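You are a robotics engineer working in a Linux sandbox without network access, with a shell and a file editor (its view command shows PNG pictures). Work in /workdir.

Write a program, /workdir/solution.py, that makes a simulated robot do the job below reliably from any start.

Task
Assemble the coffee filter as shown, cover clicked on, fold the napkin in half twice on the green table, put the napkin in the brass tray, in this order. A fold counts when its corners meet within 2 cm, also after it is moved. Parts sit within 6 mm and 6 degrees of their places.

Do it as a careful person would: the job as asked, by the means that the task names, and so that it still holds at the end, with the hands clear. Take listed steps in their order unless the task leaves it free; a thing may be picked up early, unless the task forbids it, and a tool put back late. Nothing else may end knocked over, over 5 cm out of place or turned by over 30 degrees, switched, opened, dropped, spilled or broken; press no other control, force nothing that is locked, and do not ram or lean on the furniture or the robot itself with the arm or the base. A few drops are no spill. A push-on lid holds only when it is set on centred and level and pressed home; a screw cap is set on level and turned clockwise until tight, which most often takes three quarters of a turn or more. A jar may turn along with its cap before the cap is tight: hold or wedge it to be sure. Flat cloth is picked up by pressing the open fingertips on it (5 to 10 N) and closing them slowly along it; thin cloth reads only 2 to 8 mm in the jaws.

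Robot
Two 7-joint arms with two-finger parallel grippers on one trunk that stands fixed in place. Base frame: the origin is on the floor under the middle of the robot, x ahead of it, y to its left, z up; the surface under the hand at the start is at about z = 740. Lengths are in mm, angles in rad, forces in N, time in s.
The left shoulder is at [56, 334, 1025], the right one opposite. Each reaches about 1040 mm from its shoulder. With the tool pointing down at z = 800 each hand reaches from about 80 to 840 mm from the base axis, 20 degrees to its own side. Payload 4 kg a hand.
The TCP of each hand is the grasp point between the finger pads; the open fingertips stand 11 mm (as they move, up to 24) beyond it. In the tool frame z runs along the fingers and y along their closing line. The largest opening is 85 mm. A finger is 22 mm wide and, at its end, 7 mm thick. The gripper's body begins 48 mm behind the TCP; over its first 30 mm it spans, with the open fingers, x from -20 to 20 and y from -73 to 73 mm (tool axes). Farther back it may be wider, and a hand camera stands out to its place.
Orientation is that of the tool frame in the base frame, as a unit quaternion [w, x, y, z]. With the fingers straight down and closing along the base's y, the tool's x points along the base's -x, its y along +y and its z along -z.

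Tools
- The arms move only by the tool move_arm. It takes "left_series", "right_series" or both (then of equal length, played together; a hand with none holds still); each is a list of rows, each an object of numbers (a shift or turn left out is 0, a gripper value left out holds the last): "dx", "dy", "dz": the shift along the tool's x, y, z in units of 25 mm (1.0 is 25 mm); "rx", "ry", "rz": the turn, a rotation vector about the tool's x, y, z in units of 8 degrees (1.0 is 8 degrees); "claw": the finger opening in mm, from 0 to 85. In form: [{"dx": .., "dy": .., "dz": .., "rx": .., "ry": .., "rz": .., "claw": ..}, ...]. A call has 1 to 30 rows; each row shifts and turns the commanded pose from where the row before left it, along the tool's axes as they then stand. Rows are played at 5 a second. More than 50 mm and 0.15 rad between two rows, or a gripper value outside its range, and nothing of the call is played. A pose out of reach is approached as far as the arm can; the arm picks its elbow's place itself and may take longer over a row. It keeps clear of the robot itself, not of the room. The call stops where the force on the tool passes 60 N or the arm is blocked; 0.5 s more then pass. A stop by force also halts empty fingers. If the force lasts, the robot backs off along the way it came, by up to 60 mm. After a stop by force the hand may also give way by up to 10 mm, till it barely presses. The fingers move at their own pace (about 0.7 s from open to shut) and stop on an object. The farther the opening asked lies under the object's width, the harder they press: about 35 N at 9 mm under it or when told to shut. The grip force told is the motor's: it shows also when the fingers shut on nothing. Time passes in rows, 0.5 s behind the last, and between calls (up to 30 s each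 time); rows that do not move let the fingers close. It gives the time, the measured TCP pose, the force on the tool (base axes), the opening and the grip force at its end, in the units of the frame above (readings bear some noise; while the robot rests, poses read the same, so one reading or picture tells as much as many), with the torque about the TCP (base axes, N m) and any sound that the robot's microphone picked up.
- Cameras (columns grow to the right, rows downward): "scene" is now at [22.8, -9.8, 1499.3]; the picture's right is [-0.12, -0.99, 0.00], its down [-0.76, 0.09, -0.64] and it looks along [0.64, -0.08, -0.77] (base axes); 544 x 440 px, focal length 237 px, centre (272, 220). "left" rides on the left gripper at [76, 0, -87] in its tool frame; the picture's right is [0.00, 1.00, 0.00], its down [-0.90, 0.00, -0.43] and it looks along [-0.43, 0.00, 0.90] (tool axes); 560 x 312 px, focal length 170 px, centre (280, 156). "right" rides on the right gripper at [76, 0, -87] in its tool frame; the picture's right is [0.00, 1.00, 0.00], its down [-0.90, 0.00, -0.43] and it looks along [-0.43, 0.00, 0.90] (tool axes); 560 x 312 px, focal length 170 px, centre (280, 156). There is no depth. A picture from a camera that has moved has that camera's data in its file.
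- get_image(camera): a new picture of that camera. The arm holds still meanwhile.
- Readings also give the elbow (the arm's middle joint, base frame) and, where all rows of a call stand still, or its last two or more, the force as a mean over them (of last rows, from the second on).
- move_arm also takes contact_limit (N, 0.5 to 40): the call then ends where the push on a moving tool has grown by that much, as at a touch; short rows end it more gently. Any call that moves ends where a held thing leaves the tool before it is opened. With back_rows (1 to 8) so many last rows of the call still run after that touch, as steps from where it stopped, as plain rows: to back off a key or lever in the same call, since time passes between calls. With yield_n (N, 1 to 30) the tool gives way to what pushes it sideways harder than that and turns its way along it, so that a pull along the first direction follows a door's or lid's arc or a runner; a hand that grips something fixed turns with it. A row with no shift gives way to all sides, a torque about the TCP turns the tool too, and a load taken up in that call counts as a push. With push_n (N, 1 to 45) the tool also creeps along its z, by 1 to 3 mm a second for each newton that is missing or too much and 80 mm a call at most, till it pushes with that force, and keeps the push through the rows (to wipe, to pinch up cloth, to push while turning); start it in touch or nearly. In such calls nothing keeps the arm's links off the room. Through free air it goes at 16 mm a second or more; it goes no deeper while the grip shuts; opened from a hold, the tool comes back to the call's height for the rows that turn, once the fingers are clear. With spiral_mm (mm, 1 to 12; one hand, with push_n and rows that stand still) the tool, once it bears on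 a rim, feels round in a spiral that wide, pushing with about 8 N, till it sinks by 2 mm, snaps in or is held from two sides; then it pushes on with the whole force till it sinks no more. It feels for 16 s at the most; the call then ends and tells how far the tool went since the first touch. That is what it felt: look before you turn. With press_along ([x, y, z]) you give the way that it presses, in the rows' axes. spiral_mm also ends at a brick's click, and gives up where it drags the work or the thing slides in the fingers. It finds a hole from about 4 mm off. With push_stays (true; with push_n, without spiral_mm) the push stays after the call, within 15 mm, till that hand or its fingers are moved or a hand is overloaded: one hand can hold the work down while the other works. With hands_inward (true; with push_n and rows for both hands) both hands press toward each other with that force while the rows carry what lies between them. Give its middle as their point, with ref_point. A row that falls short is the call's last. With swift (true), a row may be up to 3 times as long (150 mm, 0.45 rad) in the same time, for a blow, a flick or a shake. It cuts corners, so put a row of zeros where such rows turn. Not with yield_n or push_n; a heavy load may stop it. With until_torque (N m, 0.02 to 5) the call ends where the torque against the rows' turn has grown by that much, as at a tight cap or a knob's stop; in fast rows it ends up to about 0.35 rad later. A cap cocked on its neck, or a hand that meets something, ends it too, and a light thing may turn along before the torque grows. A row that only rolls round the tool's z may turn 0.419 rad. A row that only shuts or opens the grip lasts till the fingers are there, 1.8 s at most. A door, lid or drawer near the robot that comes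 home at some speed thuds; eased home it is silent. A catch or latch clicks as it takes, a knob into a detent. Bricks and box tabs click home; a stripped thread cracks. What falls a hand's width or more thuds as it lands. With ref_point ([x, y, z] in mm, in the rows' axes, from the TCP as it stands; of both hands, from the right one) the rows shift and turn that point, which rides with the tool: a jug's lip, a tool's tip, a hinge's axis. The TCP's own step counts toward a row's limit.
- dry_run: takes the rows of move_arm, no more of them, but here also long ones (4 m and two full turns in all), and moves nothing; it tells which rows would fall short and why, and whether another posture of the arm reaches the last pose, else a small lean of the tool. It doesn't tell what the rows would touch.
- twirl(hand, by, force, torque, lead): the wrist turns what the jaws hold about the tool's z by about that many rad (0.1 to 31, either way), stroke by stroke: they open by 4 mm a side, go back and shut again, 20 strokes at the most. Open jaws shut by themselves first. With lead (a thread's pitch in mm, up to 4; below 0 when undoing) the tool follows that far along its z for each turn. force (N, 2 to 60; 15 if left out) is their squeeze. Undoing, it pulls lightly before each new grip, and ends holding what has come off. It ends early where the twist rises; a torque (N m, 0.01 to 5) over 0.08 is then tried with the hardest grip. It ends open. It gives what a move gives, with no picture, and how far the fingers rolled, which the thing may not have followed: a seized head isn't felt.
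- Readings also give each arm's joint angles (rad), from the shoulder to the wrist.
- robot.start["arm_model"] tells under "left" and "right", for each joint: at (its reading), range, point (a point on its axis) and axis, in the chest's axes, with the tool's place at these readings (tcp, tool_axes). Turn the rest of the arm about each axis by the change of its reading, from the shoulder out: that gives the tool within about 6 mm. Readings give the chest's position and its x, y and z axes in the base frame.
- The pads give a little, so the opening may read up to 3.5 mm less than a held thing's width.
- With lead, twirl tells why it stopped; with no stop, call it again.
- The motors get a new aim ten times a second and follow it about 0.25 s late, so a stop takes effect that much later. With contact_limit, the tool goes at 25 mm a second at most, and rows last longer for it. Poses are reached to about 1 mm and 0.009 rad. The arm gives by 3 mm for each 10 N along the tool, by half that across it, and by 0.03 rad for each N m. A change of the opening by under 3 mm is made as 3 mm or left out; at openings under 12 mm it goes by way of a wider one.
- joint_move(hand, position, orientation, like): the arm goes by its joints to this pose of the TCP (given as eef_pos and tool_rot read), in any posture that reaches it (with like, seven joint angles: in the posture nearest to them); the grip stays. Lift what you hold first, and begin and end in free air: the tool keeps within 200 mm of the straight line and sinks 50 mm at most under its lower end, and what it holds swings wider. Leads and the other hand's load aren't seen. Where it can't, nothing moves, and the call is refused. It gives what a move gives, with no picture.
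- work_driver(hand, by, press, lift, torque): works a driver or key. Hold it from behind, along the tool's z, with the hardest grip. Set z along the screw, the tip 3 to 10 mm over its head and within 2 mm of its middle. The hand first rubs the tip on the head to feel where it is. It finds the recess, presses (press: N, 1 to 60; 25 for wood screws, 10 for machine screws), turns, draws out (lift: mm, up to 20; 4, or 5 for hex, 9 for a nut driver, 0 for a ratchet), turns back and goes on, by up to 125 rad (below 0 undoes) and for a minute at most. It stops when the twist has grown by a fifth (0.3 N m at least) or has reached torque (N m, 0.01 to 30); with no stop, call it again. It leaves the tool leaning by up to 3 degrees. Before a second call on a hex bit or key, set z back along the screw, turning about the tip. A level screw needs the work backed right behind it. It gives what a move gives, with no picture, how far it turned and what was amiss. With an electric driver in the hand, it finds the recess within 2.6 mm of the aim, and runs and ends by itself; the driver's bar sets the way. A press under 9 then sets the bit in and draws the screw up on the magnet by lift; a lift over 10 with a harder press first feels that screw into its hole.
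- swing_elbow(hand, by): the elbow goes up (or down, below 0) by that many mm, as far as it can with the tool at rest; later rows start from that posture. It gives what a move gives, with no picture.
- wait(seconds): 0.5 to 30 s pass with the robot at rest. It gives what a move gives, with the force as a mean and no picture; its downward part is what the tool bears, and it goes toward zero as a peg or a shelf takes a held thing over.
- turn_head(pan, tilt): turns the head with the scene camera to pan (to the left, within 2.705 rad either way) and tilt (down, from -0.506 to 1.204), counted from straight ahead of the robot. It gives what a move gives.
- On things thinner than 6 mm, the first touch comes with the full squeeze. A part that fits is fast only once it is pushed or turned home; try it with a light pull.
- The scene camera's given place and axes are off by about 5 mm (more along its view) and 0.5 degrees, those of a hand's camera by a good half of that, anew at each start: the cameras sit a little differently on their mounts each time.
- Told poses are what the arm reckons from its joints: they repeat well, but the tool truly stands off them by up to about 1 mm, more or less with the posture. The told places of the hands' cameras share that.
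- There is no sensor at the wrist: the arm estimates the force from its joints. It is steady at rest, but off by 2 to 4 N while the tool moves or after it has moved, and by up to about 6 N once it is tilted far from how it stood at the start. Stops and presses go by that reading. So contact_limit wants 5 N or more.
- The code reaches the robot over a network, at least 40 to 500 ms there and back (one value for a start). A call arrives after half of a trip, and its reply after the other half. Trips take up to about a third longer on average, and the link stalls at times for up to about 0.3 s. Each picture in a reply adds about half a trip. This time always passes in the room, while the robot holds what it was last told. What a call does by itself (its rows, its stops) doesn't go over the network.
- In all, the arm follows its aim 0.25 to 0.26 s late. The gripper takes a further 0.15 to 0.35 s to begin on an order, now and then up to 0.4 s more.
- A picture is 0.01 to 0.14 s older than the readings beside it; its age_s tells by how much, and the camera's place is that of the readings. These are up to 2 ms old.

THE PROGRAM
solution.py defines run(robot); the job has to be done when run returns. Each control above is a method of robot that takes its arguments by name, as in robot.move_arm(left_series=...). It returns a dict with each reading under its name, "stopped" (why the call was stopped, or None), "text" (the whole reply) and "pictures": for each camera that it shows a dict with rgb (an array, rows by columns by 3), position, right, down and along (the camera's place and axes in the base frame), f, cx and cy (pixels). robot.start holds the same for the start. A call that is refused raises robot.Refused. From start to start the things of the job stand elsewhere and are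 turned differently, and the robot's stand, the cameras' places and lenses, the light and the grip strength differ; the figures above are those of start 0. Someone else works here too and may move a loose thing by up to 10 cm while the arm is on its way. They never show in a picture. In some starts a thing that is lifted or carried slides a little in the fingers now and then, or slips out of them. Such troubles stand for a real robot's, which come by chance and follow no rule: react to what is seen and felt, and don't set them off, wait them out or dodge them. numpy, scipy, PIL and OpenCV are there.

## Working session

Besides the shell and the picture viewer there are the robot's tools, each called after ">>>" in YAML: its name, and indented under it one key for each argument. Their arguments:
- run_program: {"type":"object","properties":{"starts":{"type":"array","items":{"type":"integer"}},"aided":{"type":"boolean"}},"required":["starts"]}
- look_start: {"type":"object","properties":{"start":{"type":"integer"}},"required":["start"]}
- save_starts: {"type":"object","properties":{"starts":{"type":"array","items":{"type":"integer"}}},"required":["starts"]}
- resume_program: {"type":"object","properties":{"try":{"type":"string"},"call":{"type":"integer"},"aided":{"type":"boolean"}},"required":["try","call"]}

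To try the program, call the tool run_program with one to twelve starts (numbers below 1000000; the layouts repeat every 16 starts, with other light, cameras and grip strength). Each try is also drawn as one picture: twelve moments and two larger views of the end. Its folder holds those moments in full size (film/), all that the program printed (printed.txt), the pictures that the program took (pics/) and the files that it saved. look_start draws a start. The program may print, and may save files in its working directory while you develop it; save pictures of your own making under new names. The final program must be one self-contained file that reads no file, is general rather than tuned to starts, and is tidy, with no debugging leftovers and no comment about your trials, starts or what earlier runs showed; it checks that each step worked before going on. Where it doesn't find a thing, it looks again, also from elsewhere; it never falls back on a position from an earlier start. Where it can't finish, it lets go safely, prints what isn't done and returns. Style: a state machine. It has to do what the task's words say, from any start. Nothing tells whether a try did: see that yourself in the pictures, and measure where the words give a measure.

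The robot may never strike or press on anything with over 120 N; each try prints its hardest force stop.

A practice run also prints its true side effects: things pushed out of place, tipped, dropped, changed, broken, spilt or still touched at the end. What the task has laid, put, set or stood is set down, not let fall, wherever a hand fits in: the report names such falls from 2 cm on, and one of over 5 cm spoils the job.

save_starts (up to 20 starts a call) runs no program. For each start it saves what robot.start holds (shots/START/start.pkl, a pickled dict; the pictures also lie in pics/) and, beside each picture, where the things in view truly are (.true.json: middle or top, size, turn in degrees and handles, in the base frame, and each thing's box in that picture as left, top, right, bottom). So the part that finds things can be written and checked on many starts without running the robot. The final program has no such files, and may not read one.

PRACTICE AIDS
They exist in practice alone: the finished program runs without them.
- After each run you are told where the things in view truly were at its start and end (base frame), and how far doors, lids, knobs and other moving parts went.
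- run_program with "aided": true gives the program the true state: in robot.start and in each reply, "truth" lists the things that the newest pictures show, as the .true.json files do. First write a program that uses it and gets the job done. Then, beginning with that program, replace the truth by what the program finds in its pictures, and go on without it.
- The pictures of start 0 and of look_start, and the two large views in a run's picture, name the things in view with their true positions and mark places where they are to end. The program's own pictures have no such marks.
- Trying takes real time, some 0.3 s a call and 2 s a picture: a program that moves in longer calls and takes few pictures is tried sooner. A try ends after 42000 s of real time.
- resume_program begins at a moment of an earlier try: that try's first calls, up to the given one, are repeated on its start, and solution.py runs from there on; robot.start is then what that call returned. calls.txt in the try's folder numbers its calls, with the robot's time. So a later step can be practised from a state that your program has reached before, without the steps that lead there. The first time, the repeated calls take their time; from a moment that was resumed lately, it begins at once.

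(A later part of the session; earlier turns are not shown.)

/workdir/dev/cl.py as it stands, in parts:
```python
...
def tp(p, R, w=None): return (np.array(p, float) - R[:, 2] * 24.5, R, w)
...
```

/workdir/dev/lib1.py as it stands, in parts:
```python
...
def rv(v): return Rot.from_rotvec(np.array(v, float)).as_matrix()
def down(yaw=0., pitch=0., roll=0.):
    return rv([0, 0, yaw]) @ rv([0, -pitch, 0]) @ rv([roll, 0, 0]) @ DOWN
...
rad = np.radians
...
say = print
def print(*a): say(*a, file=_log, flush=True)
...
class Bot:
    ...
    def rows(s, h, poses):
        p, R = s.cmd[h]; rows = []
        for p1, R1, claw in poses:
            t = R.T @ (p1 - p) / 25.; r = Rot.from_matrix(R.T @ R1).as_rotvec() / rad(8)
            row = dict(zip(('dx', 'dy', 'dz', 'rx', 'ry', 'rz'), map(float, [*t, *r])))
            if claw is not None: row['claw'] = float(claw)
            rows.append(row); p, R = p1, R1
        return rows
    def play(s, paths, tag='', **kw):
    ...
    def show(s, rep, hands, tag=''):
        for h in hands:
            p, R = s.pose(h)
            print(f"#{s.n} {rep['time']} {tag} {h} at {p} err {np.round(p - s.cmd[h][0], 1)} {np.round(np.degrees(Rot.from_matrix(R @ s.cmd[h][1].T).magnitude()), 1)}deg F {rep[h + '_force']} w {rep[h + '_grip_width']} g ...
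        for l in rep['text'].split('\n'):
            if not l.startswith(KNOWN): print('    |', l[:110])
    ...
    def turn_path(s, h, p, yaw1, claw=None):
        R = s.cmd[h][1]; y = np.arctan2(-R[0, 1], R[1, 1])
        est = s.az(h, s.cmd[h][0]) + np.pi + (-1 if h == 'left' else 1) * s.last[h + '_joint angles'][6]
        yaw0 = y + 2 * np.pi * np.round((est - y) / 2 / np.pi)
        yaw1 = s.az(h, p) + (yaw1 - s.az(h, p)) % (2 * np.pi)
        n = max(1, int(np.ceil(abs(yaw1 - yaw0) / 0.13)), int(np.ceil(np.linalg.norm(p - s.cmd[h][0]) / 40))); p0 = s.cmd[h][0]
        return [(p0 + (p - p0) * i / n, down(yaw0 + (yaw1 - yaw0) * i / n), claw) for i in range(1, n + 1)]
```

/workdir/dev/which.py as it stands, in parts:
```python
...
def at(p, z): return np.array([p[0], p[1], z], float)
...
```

View /tmp/a.png

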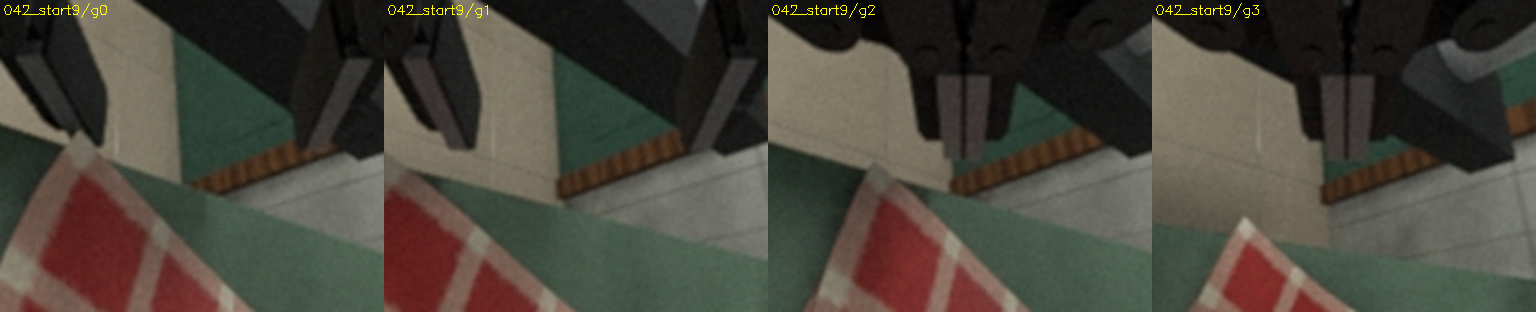

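```bash
cd /workdir; ls dev runs | head -120
```

```text
dev:
cl.py
e1.py
e10.py
e11.py
e12.py
e13.py
e14.py
e15.py
e16.py
e17.py
e18.py
e19.py
e2.py
e3.py
e4.py
e5.py
e6.py
e7.py
e8.py
e9.py
five.sh
lib0.py
lib1.py
mk.sh
rect.py
sheet.py
truth.py
which.py

runs:
002_start4
003_start4
004_start1
004_start11
004_start4
005_start11
006_start11
006_start12
006_start13
006_start9
007_start11
008_start11
008_start12
008_start13
008_start9
009_start11
009_start12
009_start13
009_start9
010_start11
011_start11
012_start11
013_start11
014_start11
015_start11
016_start12
017_start9
018_start11
019_start12
020_start11
021_start12
022_start11
023_start11
024_start11
024_start12
024_start9
025_start11
026_start11
027_start11
028_start11
029_start11
030_start11
031_start11
032_start11
033_start9
034_start11
035_start11
036_start11
037_start11
038_start11
039_start11
040_start11
040_start9
041_start11
042_start9
```

```bash
cd /workdir; cat dev/lib1.py dev/which.py dev/cl.py dev/e19.py dev/mk.sh
```

```text
import numpy as np, cv2, pickle, time
from scipy.spatial.transform import Rotation as Rot

def quat_R(q):
    return Rot.from_quat([q[1], q[2], q[3], q[0]]).as_matrix()
def R_quat(R):
    x, y, z, w = Rot.from_matrix(R).as_quat(); return [float(v) for v in (w, x, y, z)]
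DOWN = np.diag([-1., 1., -1.])
CAM = np.array([76., 0, -87])
def rv(v): return Rot.from_rotvec(np.array(v, float)).as_matrix()
def down(yaw=0., pitch=0., roll=0.):
    return rv([0, 0, yaw]) @ rv([0, -pitch, 0]) @ rv([roll, 0, 0]) @ DOWN
def tip(w): return 11 + 57.15 * (np.cos(np.arcsin(w / 114.3 - 0.092)) - 0.759)
rad = np.radians
def unit(v): return np.array(v, float) / np.linalg.norm(v)
_log = open('log.txt', 'w')
say = print
def print(*a): say(*a, file=_log, flush=True)
KNOWN = ('time', 'left_', 'right_', 'chest', 'head', 'left joints', 'right joints')

class Bot:
    def __init__(s, robot):
        s.r = robot; s.last = robot.start; s.truth = {}; s.n = 0
        s.note(robot.start)
        s.cmd = {h: s.pose(h) for h in ('left', 'right')}
    def note(s, rep):
        if 'left_eef_pos' in rep: s.last = rep
        for t in rep.get('truth') or []: s.truth[t['name']] = t
        return rep
    def pose(s, h):
        return np.array(s.last[h + '_eef_pos'], float), quat_R(s.last[h + '_tool_rot'])
    def path(s, h, way, step=40., turn=0.13):
        p, R = s.cmd[h]; out = []
        for w in way:
            p1 = np.array(w[0], float); R1 = R if len(w) < 2 or w[1] is None else w[1]
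            r = Rot.from_matrix(R.T @ R1).as_rotvec()
            n = max(1, int(np.ceil(max(np.linalg.norm(p1 - p) / step, np.linalg.norm(r) / turn))))
            for i in range(1, n + 1):
                out.append((p + (p1 - p) * i / n, R @ rv(r * i / n), w[2] if len(w) > 2 else None))
            p, R = p1, R1
        return out
    def rows(s, h, poses):
        p, R = s.cmd[h]; rows = []
        for p1, R1, claw in poses:
            t = R.T @ (p1 - p) / 25.; r = Rot.from_matrix(R.T @ R1).as_rotvec() / rad(8)
            row = dict(zip(('dx', 'dy', 'dz', 'rx', 'ry', 'rz'), map(float, [*t, *r])))
            if claw is not None: row['claw'] = float(claw)
            rows.append(row); p, R = p1, R1
        return rows
    def play(s, paths, tag='', **kw):
        n = max(map(len, paths.values()))
        paths = {h: list(v) + [v[-1]] * (n - len(v)) for h, v in paths.items()}
        for i in range(0, n, 30):
            part = {h: v[i:i + 30] for h, v in paths.items()}
            rep = s.note(s.r.move_arm(**{h + '_series': s.rows(h, v) for h, v in part.items()}, **kw)); s.n += 1
            for h, v in part.items():
                s.cmd[h] = v[-1][:2]
                if rep['stopped']:
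                    k = int(np.argmin([np.linalg.norm(q[0] - s.pose(h)[0]) for q in v]))
                    s.cmd[h] = (s.pose(h)[0], v[k][1])
            if rep['stopped']: break
        s.show(rep, paths, tag)
        return rep
    def show(s, rep, hands, tag=''):
        for h in hands:
            p, R = s.pose(h)
            print(f"#{s.n} {rep['time']} {tag} {h} at {p} err {np.round(p - s.cmd[h][0], 1)} {np.round(np.degrees(Rot.from_matrix(R @ s.cmd[h][1].T).magnitude()), 1)}deg F {rep[h + '_force']} w {rep[h + '_grip_width']} g {rep[h + '_grip_force']}")
        for l in rep['text'].split('\n'):
            if not l.startswith(KNOWN): print('    |', l[:110])
    def go(s, h, p, R=None, claw=None, step=40., tag='go', **kw):
        return s.play({h: s.path(h, [(p, R, claw)], step)}, tag, **kw)
    def claw(s, h, ws, tag='claw', **kw):
        return s.play({h: [(*s.cmd[h], w) for w in ws]}, tag, **kw)
    def pic(s, cam, name):
        rep = s.note(s.r.get_image(camera=cam)); p = rep['pictures'][cam]; s.n += 1
        pickle.dump(dict(pic=p, truth=dict(s.truth), last={k: v for k, v in s.last.items() if k not in ('pictures', 'left', 'right', 'scene')}), open(name + '.pkl', 'wb'))
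        cv2.imwrite(name + '.png', p['rgb'][..., ::-1]); return p
    def nap(s):
        t = s.truth['napkin']; c = np.array(t['own_corners']); print('   NAP', c.astype(int).tolist(), 'top', t['top_z'], 'open', t['lies_open'], {k: v for k, v in t.items() if k not in ('name', 'corners', 'own_corners', 'top_z', 'lies_open', 'centre')})
    def corners(s):
        c = np.array(s.truth['napkin']['own_corners']); m = c.mean(0)
        if not hasattr(s, 'idx'):
            f = lambda a, b: np.argmax((c - m) @ [a, b, 0])
            s.idx = dict(nl=f(-1, 1), nr=f(-1, -1), fl=f(1, 1), fr=f(1, -1))
        return {k: c[i] for k, i in s.idx.items()}
    def az(s, h, p): return np.arctan2(p[1] - (334 if h == 'left' else -334), p[0] - 58)
    def turn_path(s, h, p, yaw1, claw=None):
        R = s.cmd[h][1]; y = np.arctan2(-R[0, 1], R[1, 1])
        est = s.az(h, s.cmd[h][0]) + np.pi + (-1 if h == 'left' else 1) * s.last[h + '_joint angles'][6]
        yaw0 = y + 2 * np.pi * np.round((est - y) / 2 / np.pi)
        yaw1 = s.az(h, p) + (yaw1 - s.az(h, p)) % (2 * np.pi)
        n = max(1, int(np.ceil(abs(yaw1 - yaw0) / 0.13)), int(np.ceil(np.linalg.norm(p - s.cmd[h][0]) / 40))); p0 = s.cmd[h][0]
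        return [(p0 + (p - p0) * i / n, down(yaw0 + (yaw1 - yaw0) * i / n), claw) for i in range(1, n + 1)]

NAPC = {0: [642.0, -95.0], 1: [467.0, -62.0], 2: [460.0, 22.0], 3: [619.0, 38.0], 4: [609.0, -9.0], 5: [679.0, -12.0], 6: [458.0, 67.0], 7: [457.0, 80.0], 8: [522.0, 89.0], 9: [555.0, 23.0], 10: [552.0, 74.0], 11: [532.0, -63.0], 12: [442.0, 27.0], 13: [643.0, -51.0], 14: [554.0, 88.0], 15: [609.0, 79.0]}
def which(b): return min(NAPC, key=lambda s: np.linalg.norm(np.array(NAPC[s]) - b.truth['napkin']['centre'][:2]))
Z = np.array([0, 0, 1.])
def at(p, z): return np.array([p[0], p[1], z], float)
def arc(p0, p1, height, n=16):
    return [p0 + (p1 - p0) * (1 - np.cos(t)) / 2 + Z * height * np.sin(t) ** 1.3 for t in np.linspace(0, np.pi, n + 1)[1:].clip(0, np.pi - 1e-9)]
def gaps(b, tag):
    C = b.corners(); b.nap()
    say(tag, 'nl-fl', (C['nl'] - C['fl']).astype(int), 'nr-fr', (C['nr'] - C['fr']).astype(int), 'fr-fl', (C['fr'] - C['fl']).astype(int),
        'max', int(max(np.linalg.norm(p - q) for p in C.values() for q in C.values())))
H = ('left', 'right'); sg = dict(left=1, right=-1); X = np.array([1., 0, 0]); Y = np.array([0, 1., 0])
def pinch(b, g, W0, push=8, lay=1, rate=5.5):
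    b.play({h: b.path(h, [(at(g[h], 740 + 1.5 * lay + k + 11 * abs(b.cmd[h][1][2, 0])) - b.cmd[h][1][:, 2] * tip(W0),) for k in (12, 5, 1.5)]) for h in g}, 'down')
    ws = [W0] * 3 + list(np.linspace(W0, 13, int((W0 - 13) / rate) + 2)[1:]) + [0]
    b.play({h: [(*b.cmd[h], w) for w in ws] for h in g}, 'pinch', push_n=push)
    for h in g: b.cmd[h] = (at(b.cmd[h][0], b.pose(h)[0][2] - 4.5), b.cmd[h][1])
def own(b): return np.array(b.truth['napkin']['own_corners'])
def fmt(o): return ' | '.join(' '.join(str(int(round(x))) for x in q) for q in o)
def tp(p, R, w=None): return (np.array(p, float) - R[:, 2] * 24.5, R, w)
def edge(b): return b.truth['green table']['top'][0] - 352.5
def spread(b): O = own(b); return int(max(np.linalg.norm(p - q) for p in O for q in O))
def rel(b, tag, o=None, A=np.eye(3)):
    O = own(b); o = np.array([edge(b), 0, 740]) if o is None else o
    say(f'{tag:5} #{b.n}', [b.last[h + '_grip_width'] for h in H], fmt((O - o) @ A.T), 'max', spread(b), 'top', int(b.truth['napkin']['top_z'] - 740), 'REACH' * ('reach' in open('log.txt').read()))
def fold1(b):
    C = b.corners(); u = unit(at(C['fr'] + C['fl'] - C['nr'] - C['nl'], 0)); v = np.cross(Z, u); a = np.arctan2(u[1], u[0])
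    N = dict(left='nl', right='nr'); F = dict(left='fl', right='fr'); W0 = 56; xe = edge(b); c = sum(C.values()) / 4
    off = {h: sg[h] * (171.5 - V['ins'][h == 'right']) for h in H}
    g = {h: c + off[h] * v + u * V['du'][h == 'right'] for h in H}; yc = c[1] + V['shift']
    b.play({h: b.turn_path(h, at(g[h], 850), a + sg[h] * rad(90), W0) for h in H}, 'to')
    pinch(b, g, W0)
    R = {h: down(sg[h] * rad(90)) for h in H}
    def way(h, pts): return [tp([xe + s, yc + off[h], 740 + z], R[h]) for s, z in pts]
    b.play({h: b.path(h, [(at(g[h], 805),), (at(g[h], 942),)] + way(h, [(-25, 185), (-25, 125)]), 25) for h in H}, 'lift')
    e = 160 + V['margin']
    b.play({h: b.path(h, way(h, [(40, 95), (e - 35, 20), (e, 12)]), 20) for h in H}, 'lay')
    b.play({h: [(*b.cmd[h], 20)] for h in H}, 'open')
    b.play({h: b.path(h, [(b.cmd[h][0] + Z * 40,), (b.cmd[h][0] + Z * 120 - X * 80,)], 25) for h in H}, 'up')
    b.pic('left', 'f1'); O = own(b); say('fold1', b.n, 'T-B', fmt([O[0] - O[3], O[1] - O[2]]), 'edge', int(O[:, 0].mean() - xe), 'top', int(b.truth['napkin']['top_z'] - 740))
V = dict(start=1, stop=9, ang=15, yR=-25, over=30, th=50, off=22, deep=22, rise=16, w=60, lowz=-28)
V.update(VARIANT)
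def fold1x(b):
    C = b.corners(); u = unit(at(C['fr'] + C['fl'] - C['nr'] - C['nl'], 0)); v = np.cross(Z, u); a = np.arctan2(u[1], u[0]); W0 = 56; xe = edge(b); c = sum(C.values()) / 4
    g = {h: c + sg[h] * 149.5 * v for h in H}
    b.play({h: b.turn_path(h, at(g[h], 850), a + rad(90), W0) for h in H}, 'to')
    pinch(b, g, W0)
    a1 = rad(90 - V['ang']); n = np.array([np.cos(a1), np.sin(a1), 0]); d = np.cross(n, Z)
    end = np.array([xe - V['over'], V['yR'], 740]) + n * 158 + d * 175.5; L = 230; c1 = end - n * L
    def pose(h, c, a, z): return tp(at(c + sg[h] * 149.5 * np.array([-np.sin(a), np.cos(a), 0]), 740 + z), down(a + rad(90)))
    b.play({h: b.path(h, [pose(h, c, a, 40), pose(h, c, a, 190)], 25) + [pose(h, c + (c1 - c) * t, a + (a1 - a) * t, 190) for t in (1 - np.cos(np.linspace(0, np.pi, 21)[1:])) / 2] for h in H}, 'lift')
    b.play({h: b.path(h, [pose(h, c1 + n * s, a1, z) for s, z in [(0, 175), (15, 158), (55, 140), (200, 16), (L, 12)]], 20) for h in H}, 'lay')
    b.play({'right': [(*b.cmd['right'], 20)]}, 'open')
    b.play({'right': b.path('right', [(b.cmd['right'][0] + Z * 40,), (b.cmd['right'][0] + Z * 110 - n * 120,)], 25)}, 'up')
    b.pic('right', 'f1'); O = own(b); say('T-B', fmt(np.array([O[0] - O[3], O[1] - O[2]]) @ np.array([d, n]).T)); rel(b, 'fold1')
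def face(b, K, tag):
    xe = edge(b); R = rv(rad(V['th']) * X) @ down(np.pi); w = V['w']; up = -R[:, 1] * np.sign(-R[2, 1])
    low = np.array([xe - V['off'], K[1] + V['deep'], 740 + V['lowz']])
    def pose(low, w): return (low + up * w / 2 - R[:, 2] * tip(w), R, w)
    b.play({'right': b.path('right', [(pose(low - Y * 60, w)[0] + Z * 70, R, w), pose(low - Y * 60, w)])}, 'lean')
    b.play({'right': b.path('right', [pose(low, w)], 20)}, 'in'); b.pic('right', tag + '0')
    low1 = at(low, 740 + V['rise']) + Y * V.get('push', 3)
    b.play({'right': b.path('right', [pose(low1, w)], 10)}, 'rise'); b.pic('right', tag + '1')
    b.play({'right': [pose(low1, x) for x in (50, 40, 30, 21, 13)] + [(pose(low1, 2)[0], R, 0)] + [(pose(low1, 2)[0], R, 0)] * 3}, 'shut'); b.pic('right', tag + '2'); rel(b, 'grip', low1)
def run(robot):
    b = Bot(robot); say(VARIANT)
    if V['start'] > 1: b.pic('scene', 's')
    if V['start'] <= 1: fold1x(b)
    if V['start'] <= 2 <= V['stop']:
        face(b, own(b)[0], 'g')
        b.play({h: b.path(h, [(b.cmd[h][0] + Z * 60,)], 20) for h in H}, 'lift'); b.pic('right', 'g3'); rel(b, 'lift', b.cmd['right'][0] + b.cmd['right'][1][:, 2] * 24.5)
#!/bin/bash
# mk.sh eN 'dict(...)'
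cd /workdir; (cat dev/lib1.py dev/which.py dev/cl.py; echo "VARIANT = ${2:-dict()}"; cat dev/$1.py) > solution.py
```

```bash
cd /workdir; grep -n -i "reach\|meet" runs/042_start9/log.txt | head; cat dev/e11.py | head -40; python3 -c "
import pickle
s=pickle.load(open('shots/9/start.pkl','rb'))
print(s.keys()); print(s['arm_model'])
"; cat shots/9/pics/000_scene.true.json | python3 -c "
import json,sys
for t in json.load(sys.stdin): print(t)
" | cut -c1-330
```

```text
9:    | left hand out of reach, approached as far as the arm can: row 24 (row 24: the arm would meet the other arm; sh
import re
H = ('left', 'right')
def run(robot):
    b = Bot(robot)
    b.play({'left': b.path('left', [(np.array([480, 200, 900.]),)]), 'right': b.path('right', [(np.array([480, -200, 900.]),)])})
    b.play({'left': b.turn_path('left', np.array([480, 200, 900.]), rad(180)), 'right': b.turn_path('right', np.array([480, -200, 900.]), rad(180))})
    for near in H:
        far = 'right' if near == 'left' else 'left'; d = 1 if near == 'left' else -1
        for xn in (290, 370, 445):
            line = []
            for yc in (-95, 0, 90):
                for a in (-10, 0, 10):
                    res = ''
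                    for ro in (10, 20):
                        u = np.array([np.cos(rad(a)), np.sin(rad(a)), 0]); v = np.cross(Z, u)
                        g = {near: np.array([xn, yc, 0]) + 14 * u, far: np.array([xn, yc, 0]) + 153 * u}
                        yaw = {near: rad(a) + (0 if near == 'left' else 2 * np.pi), far: rad(a + 180)}
                        P = {}
                        for h in H:
                            sgn = 1 if h == 'left' else -1
                            R = down(yaw[h]); R2 = rv(-sgn * rad(ro) * u) @ R
                            P[h] = [(at(g[h] + v * sgn * 150, 880), down((np.pi + yaw[h]) / 2), None), (at(g[h] + v * sgn * 80, 880), R, None)]
                            P[h] += [(at(g[h] + v * s * d, 740 + z) - Q[:, 2] * 24.5, Q, None) for s, z, Q in [(0, 40, R), (0, 0, R), (0, 60, R2), (0, 170, R2), (30, 170, R2), (-15, 135, R2), (-170, 16, R2), (-170, 70, R2)]]
                        t = robot.dry_run(**{h + '_series': b.rows(h, P[h]) for h in H})['text']
                        print(near, xn, yc, a, ro, t[:400]); m = re.search(r'\(row (\d+)', t)
                        res += '..' if not m else m.group(1)[-1] + ('o' if 'other arm' in t else 'x')
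                    line.append(res)
            say(near, xn, ' '.join(line))
dict_keys(['stopped', 'text', 'time', 'left_eef_pos', 'left_tool_rot', 'left_force', 'left_torque', 'left_grip_width', 'left_grip_force', 'left_joint angles', 'left_elbow', 'right_eef_pos', 'right_tool_rot', 'right_force', 'right_torque', 'right_grip_width', 'right_grip_force', 'right_joint angles', 'right_elbow', 'chest position', 'chest axes', 'head pan, tilt', 'pictures', 'arm_model'])
{'left': {'at': [-0.13282, 0.52831, 0.65781, 1.27793, -0.31852, 1.43815, -2.37417], 'range': [[-3.05433, 3.05433], [-2.19911, 2.19911], [-3.05433, 3.05433], [0.03491, 2.53073], [-3.05433, 3.05433], [-2.04204, 2.04204], [-3.05433, 3.05433]], 'point': [[60.0, 330.0, -128.4], [59.3, 335.3, 0.0], [163.5, 355.7, 181.7], [272.6, 365.2, 361.4], [425.7, 503.6, 331.9], [501.6, 576.2, 317.8], [502.0, 575.8, 150.4]], 'axis': [[0.0, 0.0, -1.0], [-0.1324, 0.9912, 0.0], [0.4996, 0.0668, 0.8637], [-0.6282, 0.7144, 0.3081], [0.7153, 0.6862, -0.1325], [-0.6925, 0.7214, -0.0023], [0.0015, -0.0018, -1.0]], 'slides': [False, False, False, False, False, False, False], 'tcp': [502.2, 575.5, 8.3], 'tool_axes': [[-1.0, 0.0025, -0.0015], [0.0025, 1.0, -0.0018], [0.0015, -0.0018, -1.0]]}, 'right': {'at': [0.82641, 0.37629, 0.01204, 1.383, -0.00367, 1.3816, 2.32705], 'range': [[-3.05433, 3.05433], [-2.19911, 2.19911], [-3.05433, 3.05433], [0.03491, 2.53073], [-3.05433, 3.05433], [-2.04204, 2.04204], [-3.05433, 3.05433]], 'point': [[60.0, -330.0, -128.4], [64.0, -333.6, 0.0], [121.0, -281.1, 195.7], [168.8, -219.9, 391.3], [304.6, -66.6, 352.2], [375.9, 9.2, 332.4], [376.0, 9.3, 164.9]], 'axis': [[0.0, 0.0, 1.0], [-0.7355, 0.6776, 0.0], [-0.249, -0.2703, -0.93], [-0.7279, 0.6857, -0.0044], [-0.6742, -0.7144, 0.1873], [-0.7274, 0.6862, -0.0008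], [-0.0011, 0.0, 1.0]], 'slides': [False, False, False, False, False, False, False], 'tcp': [376.2, 9.3, 22.9], 'tool_axes': [[-1.0, 0.0, -0.0011], [0.0, 1.0, 0.0], [0.0011, 0.0, -1.0]]}}
time_s
things
```

```bash
cd /workdir; python3 -c "
import json
for t in json.load(open('shots/9/pics/000_scene.true.json'))['things']: print(t)
" | cut -c1-260; grep -n "reach" runs/042_start9/calls.txt | cut -c1-400; tail -5 runs/042_start9/calls.txt | cut -c1-300
python3 - <<'E'
import re
s=open('/workdir/dev/lib1.py').read()
old="""                if rep['stopped']:
                    k ="""
new="""                if 'out of reach' in rep['text']:
                    say('REACH', tag, [l[:200] for l in rep['text'].split('\\n') if 'reach' in l]); s.show(rep, paths, tag); raise SystemError('reach')
                if rep['stopped']:
                    if 'contact_limit' not in kw: say('STOP', tag, str(rep['stopped'])[:100])
                    k ="""
assert old in s
open('/workdir/dev/lib1.py','w').write(s.replace(old,new))
E
```

```text
{'name': 'drip saucer', 'centre': [650.0, 302.0, 746.0], 'size': [88.0, 88.0, 12.0], 'yaw': 10.0, 'tilt': 0, 'foot_top_z': [740.0, 752.0], 'box': [199, 172, 222, 189]}
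{'name': 'filter pot', 'centre': [634.0, 467.0, 770.0], 'size': [54.0, 54.0, 60.0], 'yaw': 102.0, 'tilt': 0, 'foot_top_z': [740.0, 800.0], 'box': [157, 167, 176, 187]}
{'name': 'coffee chamber', 'centre': [385.0, 354.0, 773.0], 'size': [54.0, 54.0, 66.0], 'yaw': 152.0, 'tilt': 0, 'foot_top_z': [740.0, 806.0], 'box': [165, 223, 187, 246]}
{'name': 'plunger', 'centre': [542.0, 271.0, 756.0], 'size': [46.0, 46.0, 32.0], 'yaw': -29.0, 'tilt': 0, 'foot_top_z': [740.0, 772.0], 'box': [207, 198, 219, 209]}
{'name': 'filter cover', 'centre': [418.0, 506.0, 752.0], 'size': [61.0, 61.0, 25.0], 'yaw': -131.0, 'tilt': 0, 'foot_top_z': [740.0, 765.0], 'box': [131, 220, 149, 235]}
{'name': 'napkin', 'centre': [555.0, 23.0, 740.0], 'corners': [[371.0, 192.0, 741.0], [389.0, -150.0, 741.0], [730.0, -139.0, 741.0], [712.0, 203.0, 741.0]], 'top_z': 742.0, 'own_corners': [[371.0, 192.0, 741.0], [389.0, -150.0, 741.0], [730.0, -139.0, 741.0],
{'name': 'green table', 'top': [662.0, 50.0, 740.0], 'size': [1220.0, 685.0], 'yaw': -90.0}
{'name': 'tray', 'top': [460.0, -294.0, 744.0], 'size': [234.0, 234.0], 'yaw': -91.0}
{'name': 'brass tray', 'centre': [460.0, -294.0, 751.0], 'size': [240.0, 240.0, 22.0], 'yaw': -91.0, 'tilt': 0, 'foot_top_z': [740.0, 762.0], 'box': [333, 201, 413, 268]}
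{'name': 'leaflet', 'centre': [832.0, 348.0, 873.0], 'size': [420.0, 193.0, 265.0], 'yaw': -89.0, 'tilt': 0, 'foot_top_z': [740.0, 1005.0], 'box': [140, 80, 259, 168]}
14 40.3 s get_image
15 42.9 s move_arm
16 43.1 s get_image
17 44.7 s move_arm
18 44.9 s get_image
```

```bash
cd /workdir; cat > dev/e20.py <<'E'
import re
def run(robot):
    b = Bot(robot)
    b.play({h: b.turn_path(h, np.array([480, sg[h] * 150, 900.]), rad(90)) for h in H})
    for xe, yR in [(210, 95), (260, 55), (260, 100), (310, -30), (310, 90), (360, -75), (360, 90), (410, 0)]:
        line = []
        for ang in (15, 25):
            for lL, lR in ((0, 0), (0, 20), (15, 15), (-15, 20)):
                a1 = rad(90 - ang); n = np.array([np.cos(a1), np.sin(a1), 0]); d = np.cross(n, Z); K = np.array([xe - 32, yR, 740.])
                end = K + n * 158 + d * 175.5; c = np.array([xe + 240, yR, 740.]); c1 = end - n * 230
                def pose(h, c, a, z, t=1):
                    v = np.array([-np.sin(a), np.cos(a), 0])
                    return tp(at(c + sg[h] * 149.5 * v, 740 + z), rv(v * t * rad(lL if h == 'left' else -lR)) @ down(a + rad(90)))
                P = {h: [pose(h, c, 0, 0, 0), pose(h, c, 0, 190, 0), pose(h, (c + c1) / 2, a1 / 2, 190), pose(h, c1, a1, 190), pose(h, c1 + 55 * n, a1, 140), pose(h, end, a1, 14)] for h in H}
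                F = rv(rad(50) * X) @ down(np.pi); L = P['left'][-1]
                P['left'] += [L] * 3; P['right'] += [tp(end + d * 149.5 - n * 120 + Z * 120, P['right'][-1][1]), tp(K + [10, -40, 80], F), tp(K + [10, 20, -10], F)]
                for s, z in [(0, 380), (-75, 380), (-75, 300), (200, 150), (0, 16)]:
                    P['left'].append((L[0] + d * s + Z * (z - 14), L[1], None)); P['right'].append(tp(K + [10, 20, z] + d * s, F))
                t = robot.dry_run(**{h + '_series': b.rows(h, P[h]) for h in H})['text']
                print(xe, yR, ang, lL, lR, t[:600]); m = re.search(r'\(row (\d+)', t)
                line.append('....' if not m else t[0].upper() + m.group(1).rjust(2, '_') + ('o' if 'other arm' in t else 'x'))
            line.append('|')
        say(xe, yR, ' '.join(line))
E
dev/mk.sh e20
```

```text
(no output)
```

>>> run_program:
  starts: [9]
  aided: true

```text
start 9: the program ran to its end; ended at 22 s after 66 calls; force stops 0; side effects: none; picture: runs/043_start9/film.png
truly, at the start (base frame, mm): drip saucer middle [650.0, 302.0, 746.0], turned 10.0 degrees; filter pot middle [634.0, 467.0, 770.0], turned 102.0 degrees; coffee chamber middle [385.0, 354.0, 773.0], turned 152.0 degrees; plunger middle [542.0, 271.0, 756.0], turned -29.0 degrees; filter cover middle [418.0, 506.0, 752.0], turned -131.0 degrees; napkin middle [555.0, 23.0, 740.0], its own corners [[371.0, 192.0, 741.0], [389.0, -150.0, 741.0], [730.0, -139.0, 741.0], [712.0, 203.0, 741.0]], 100% lying open; green table top [662.0, 50.0, 740.0], turned -90.0 degrees; tray top [460.0, -294.0, 744.0], turned -91.0 degrees; brass tray middle [460.0, -294.0, 751.0], turned -91.0 degrees; leaflet middle [832.0, 348.0, 873.0], turned -89.0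 degrees
truly, at the end (base frame, mm): drip saucer middle [650.0, 302.0, 746.0], turned 10.0 degrees; filter pot middle [634.0, 467.0, 770.0], turned 102.0 degrees; coffee chamber middle [385.0, 354.0, 773.0], turned 152.0 degrees; plunger middle [542.0, 271.0, 756.0], turned -29.0 degrees; filter cover middle [418.0, 506.0, 752.0], turned -131.0 degrees; napkin middle [555.0, 23.0, 740.0], its own corners [[371.0, 192.0, 741.0], [389.0, -150.0, 741.0], [730.0, -139.0, 741.0], [712.0, 203.0, 741.0]], 100% lying open; green table top [662.0, 50.0, 740.0], turned -90.0 degrees; tray top [460.0, -294.0, 744.0], turned -91.0 degrees; brass tray middle [460.0, -294.0, 751.0], turned -91.0 degrees; coffee beaker middle [830.0, -200.0, 775.0], turned 90.0 degrees; leaflet middle [832.0, 348.0, 873.0], turned -89.0 degrees
210 95 L_6x L_6x L_6x R_8x | R_8x R_8x R_8x R_8x |
260 55 R_8x R_8x R_8x R_8x | R_8x R_8x R_8x R_8x |
260 100 R_8x R_8x R_8x R_8x | R_8x R_8x R_8x R_8x |
310 -30 L_4o R_8x R_8x R_8x | R_8x R_8x R_8x R_8x |
310 90 R_6x .... .... .... | .... .... .... .... |
360 -75 L_4o .... .... .... | L_4o .... .... .... |
360 90 R_6x .... .... .... | R_6x .... .... .... |
410 0 R_6x .... .... L_4o | L_4o .... .... .... |
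```

```bash
cd /workdir; grep -a "^2[16]0 \|^310 -30" runs/043_start9/log.txt | cut -c1-420 | sed -n '1p;4p;5p;9p;17p;26p'; grep -a "^360 90 15 0 0" runs/043_start9/log.txt | cut -c1-500
```

```text
210 95 15 0 0 left hand would fall short: row 6, 7, 8, 9, 14 (row 6: joint 4 at its end (1 is at the shoulder); short by 51.0 mm and 0.0 rad; no clear posture reaches the last pose from here; it does with the tool turned by [0.244, -0.07, 0.0] rad about the base axes)
210 95 15 -15 20 right hand would fall short: row 8, 9, 10 (row 8: joint 4 at its end (1 is at the shoulder); short by 65.0 mm and 0.122 rad; another posture of the arm reaches the last pose)
210 95 25 0 0 right hand would fall short: row 8, 9, 10 (row 8: joint 4 at its end (1 is at the shoulder); short by 55.0 mm and 0.175 rad; another posture of the arm reaches the last pose)
260 55 15 0 0 right hand would fall short: row 8, 9, 10 (row 8: joint 4 at its end (1 is at the shoulder); short by 34.0 mm and 0.105 rad; another posture of the arm reaches the last pose)
260 100 15 0 0 right hand would fall short: row 8 (row 8: joint 4 at its end (1 is at the shoulder); short by 20.0 mm and 0.052 rad; another posture of the arm reaches the last pose)
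310 -30 15 0 20 right hand would fall short: row 8, 9 (row 8: joint 4 at its end (1 is at the shoulder); short by 10.0 mm and 0.017 rad; another posture of the arm reaches the last pose)
360 90 15 0 0 right hand would fall short: row 6, 7 (row 6: joint 4 at its end (1 is at the shoulder); short by 98.0 mm and 0.0 rad; another posture of the arm reaches the last pose)
```

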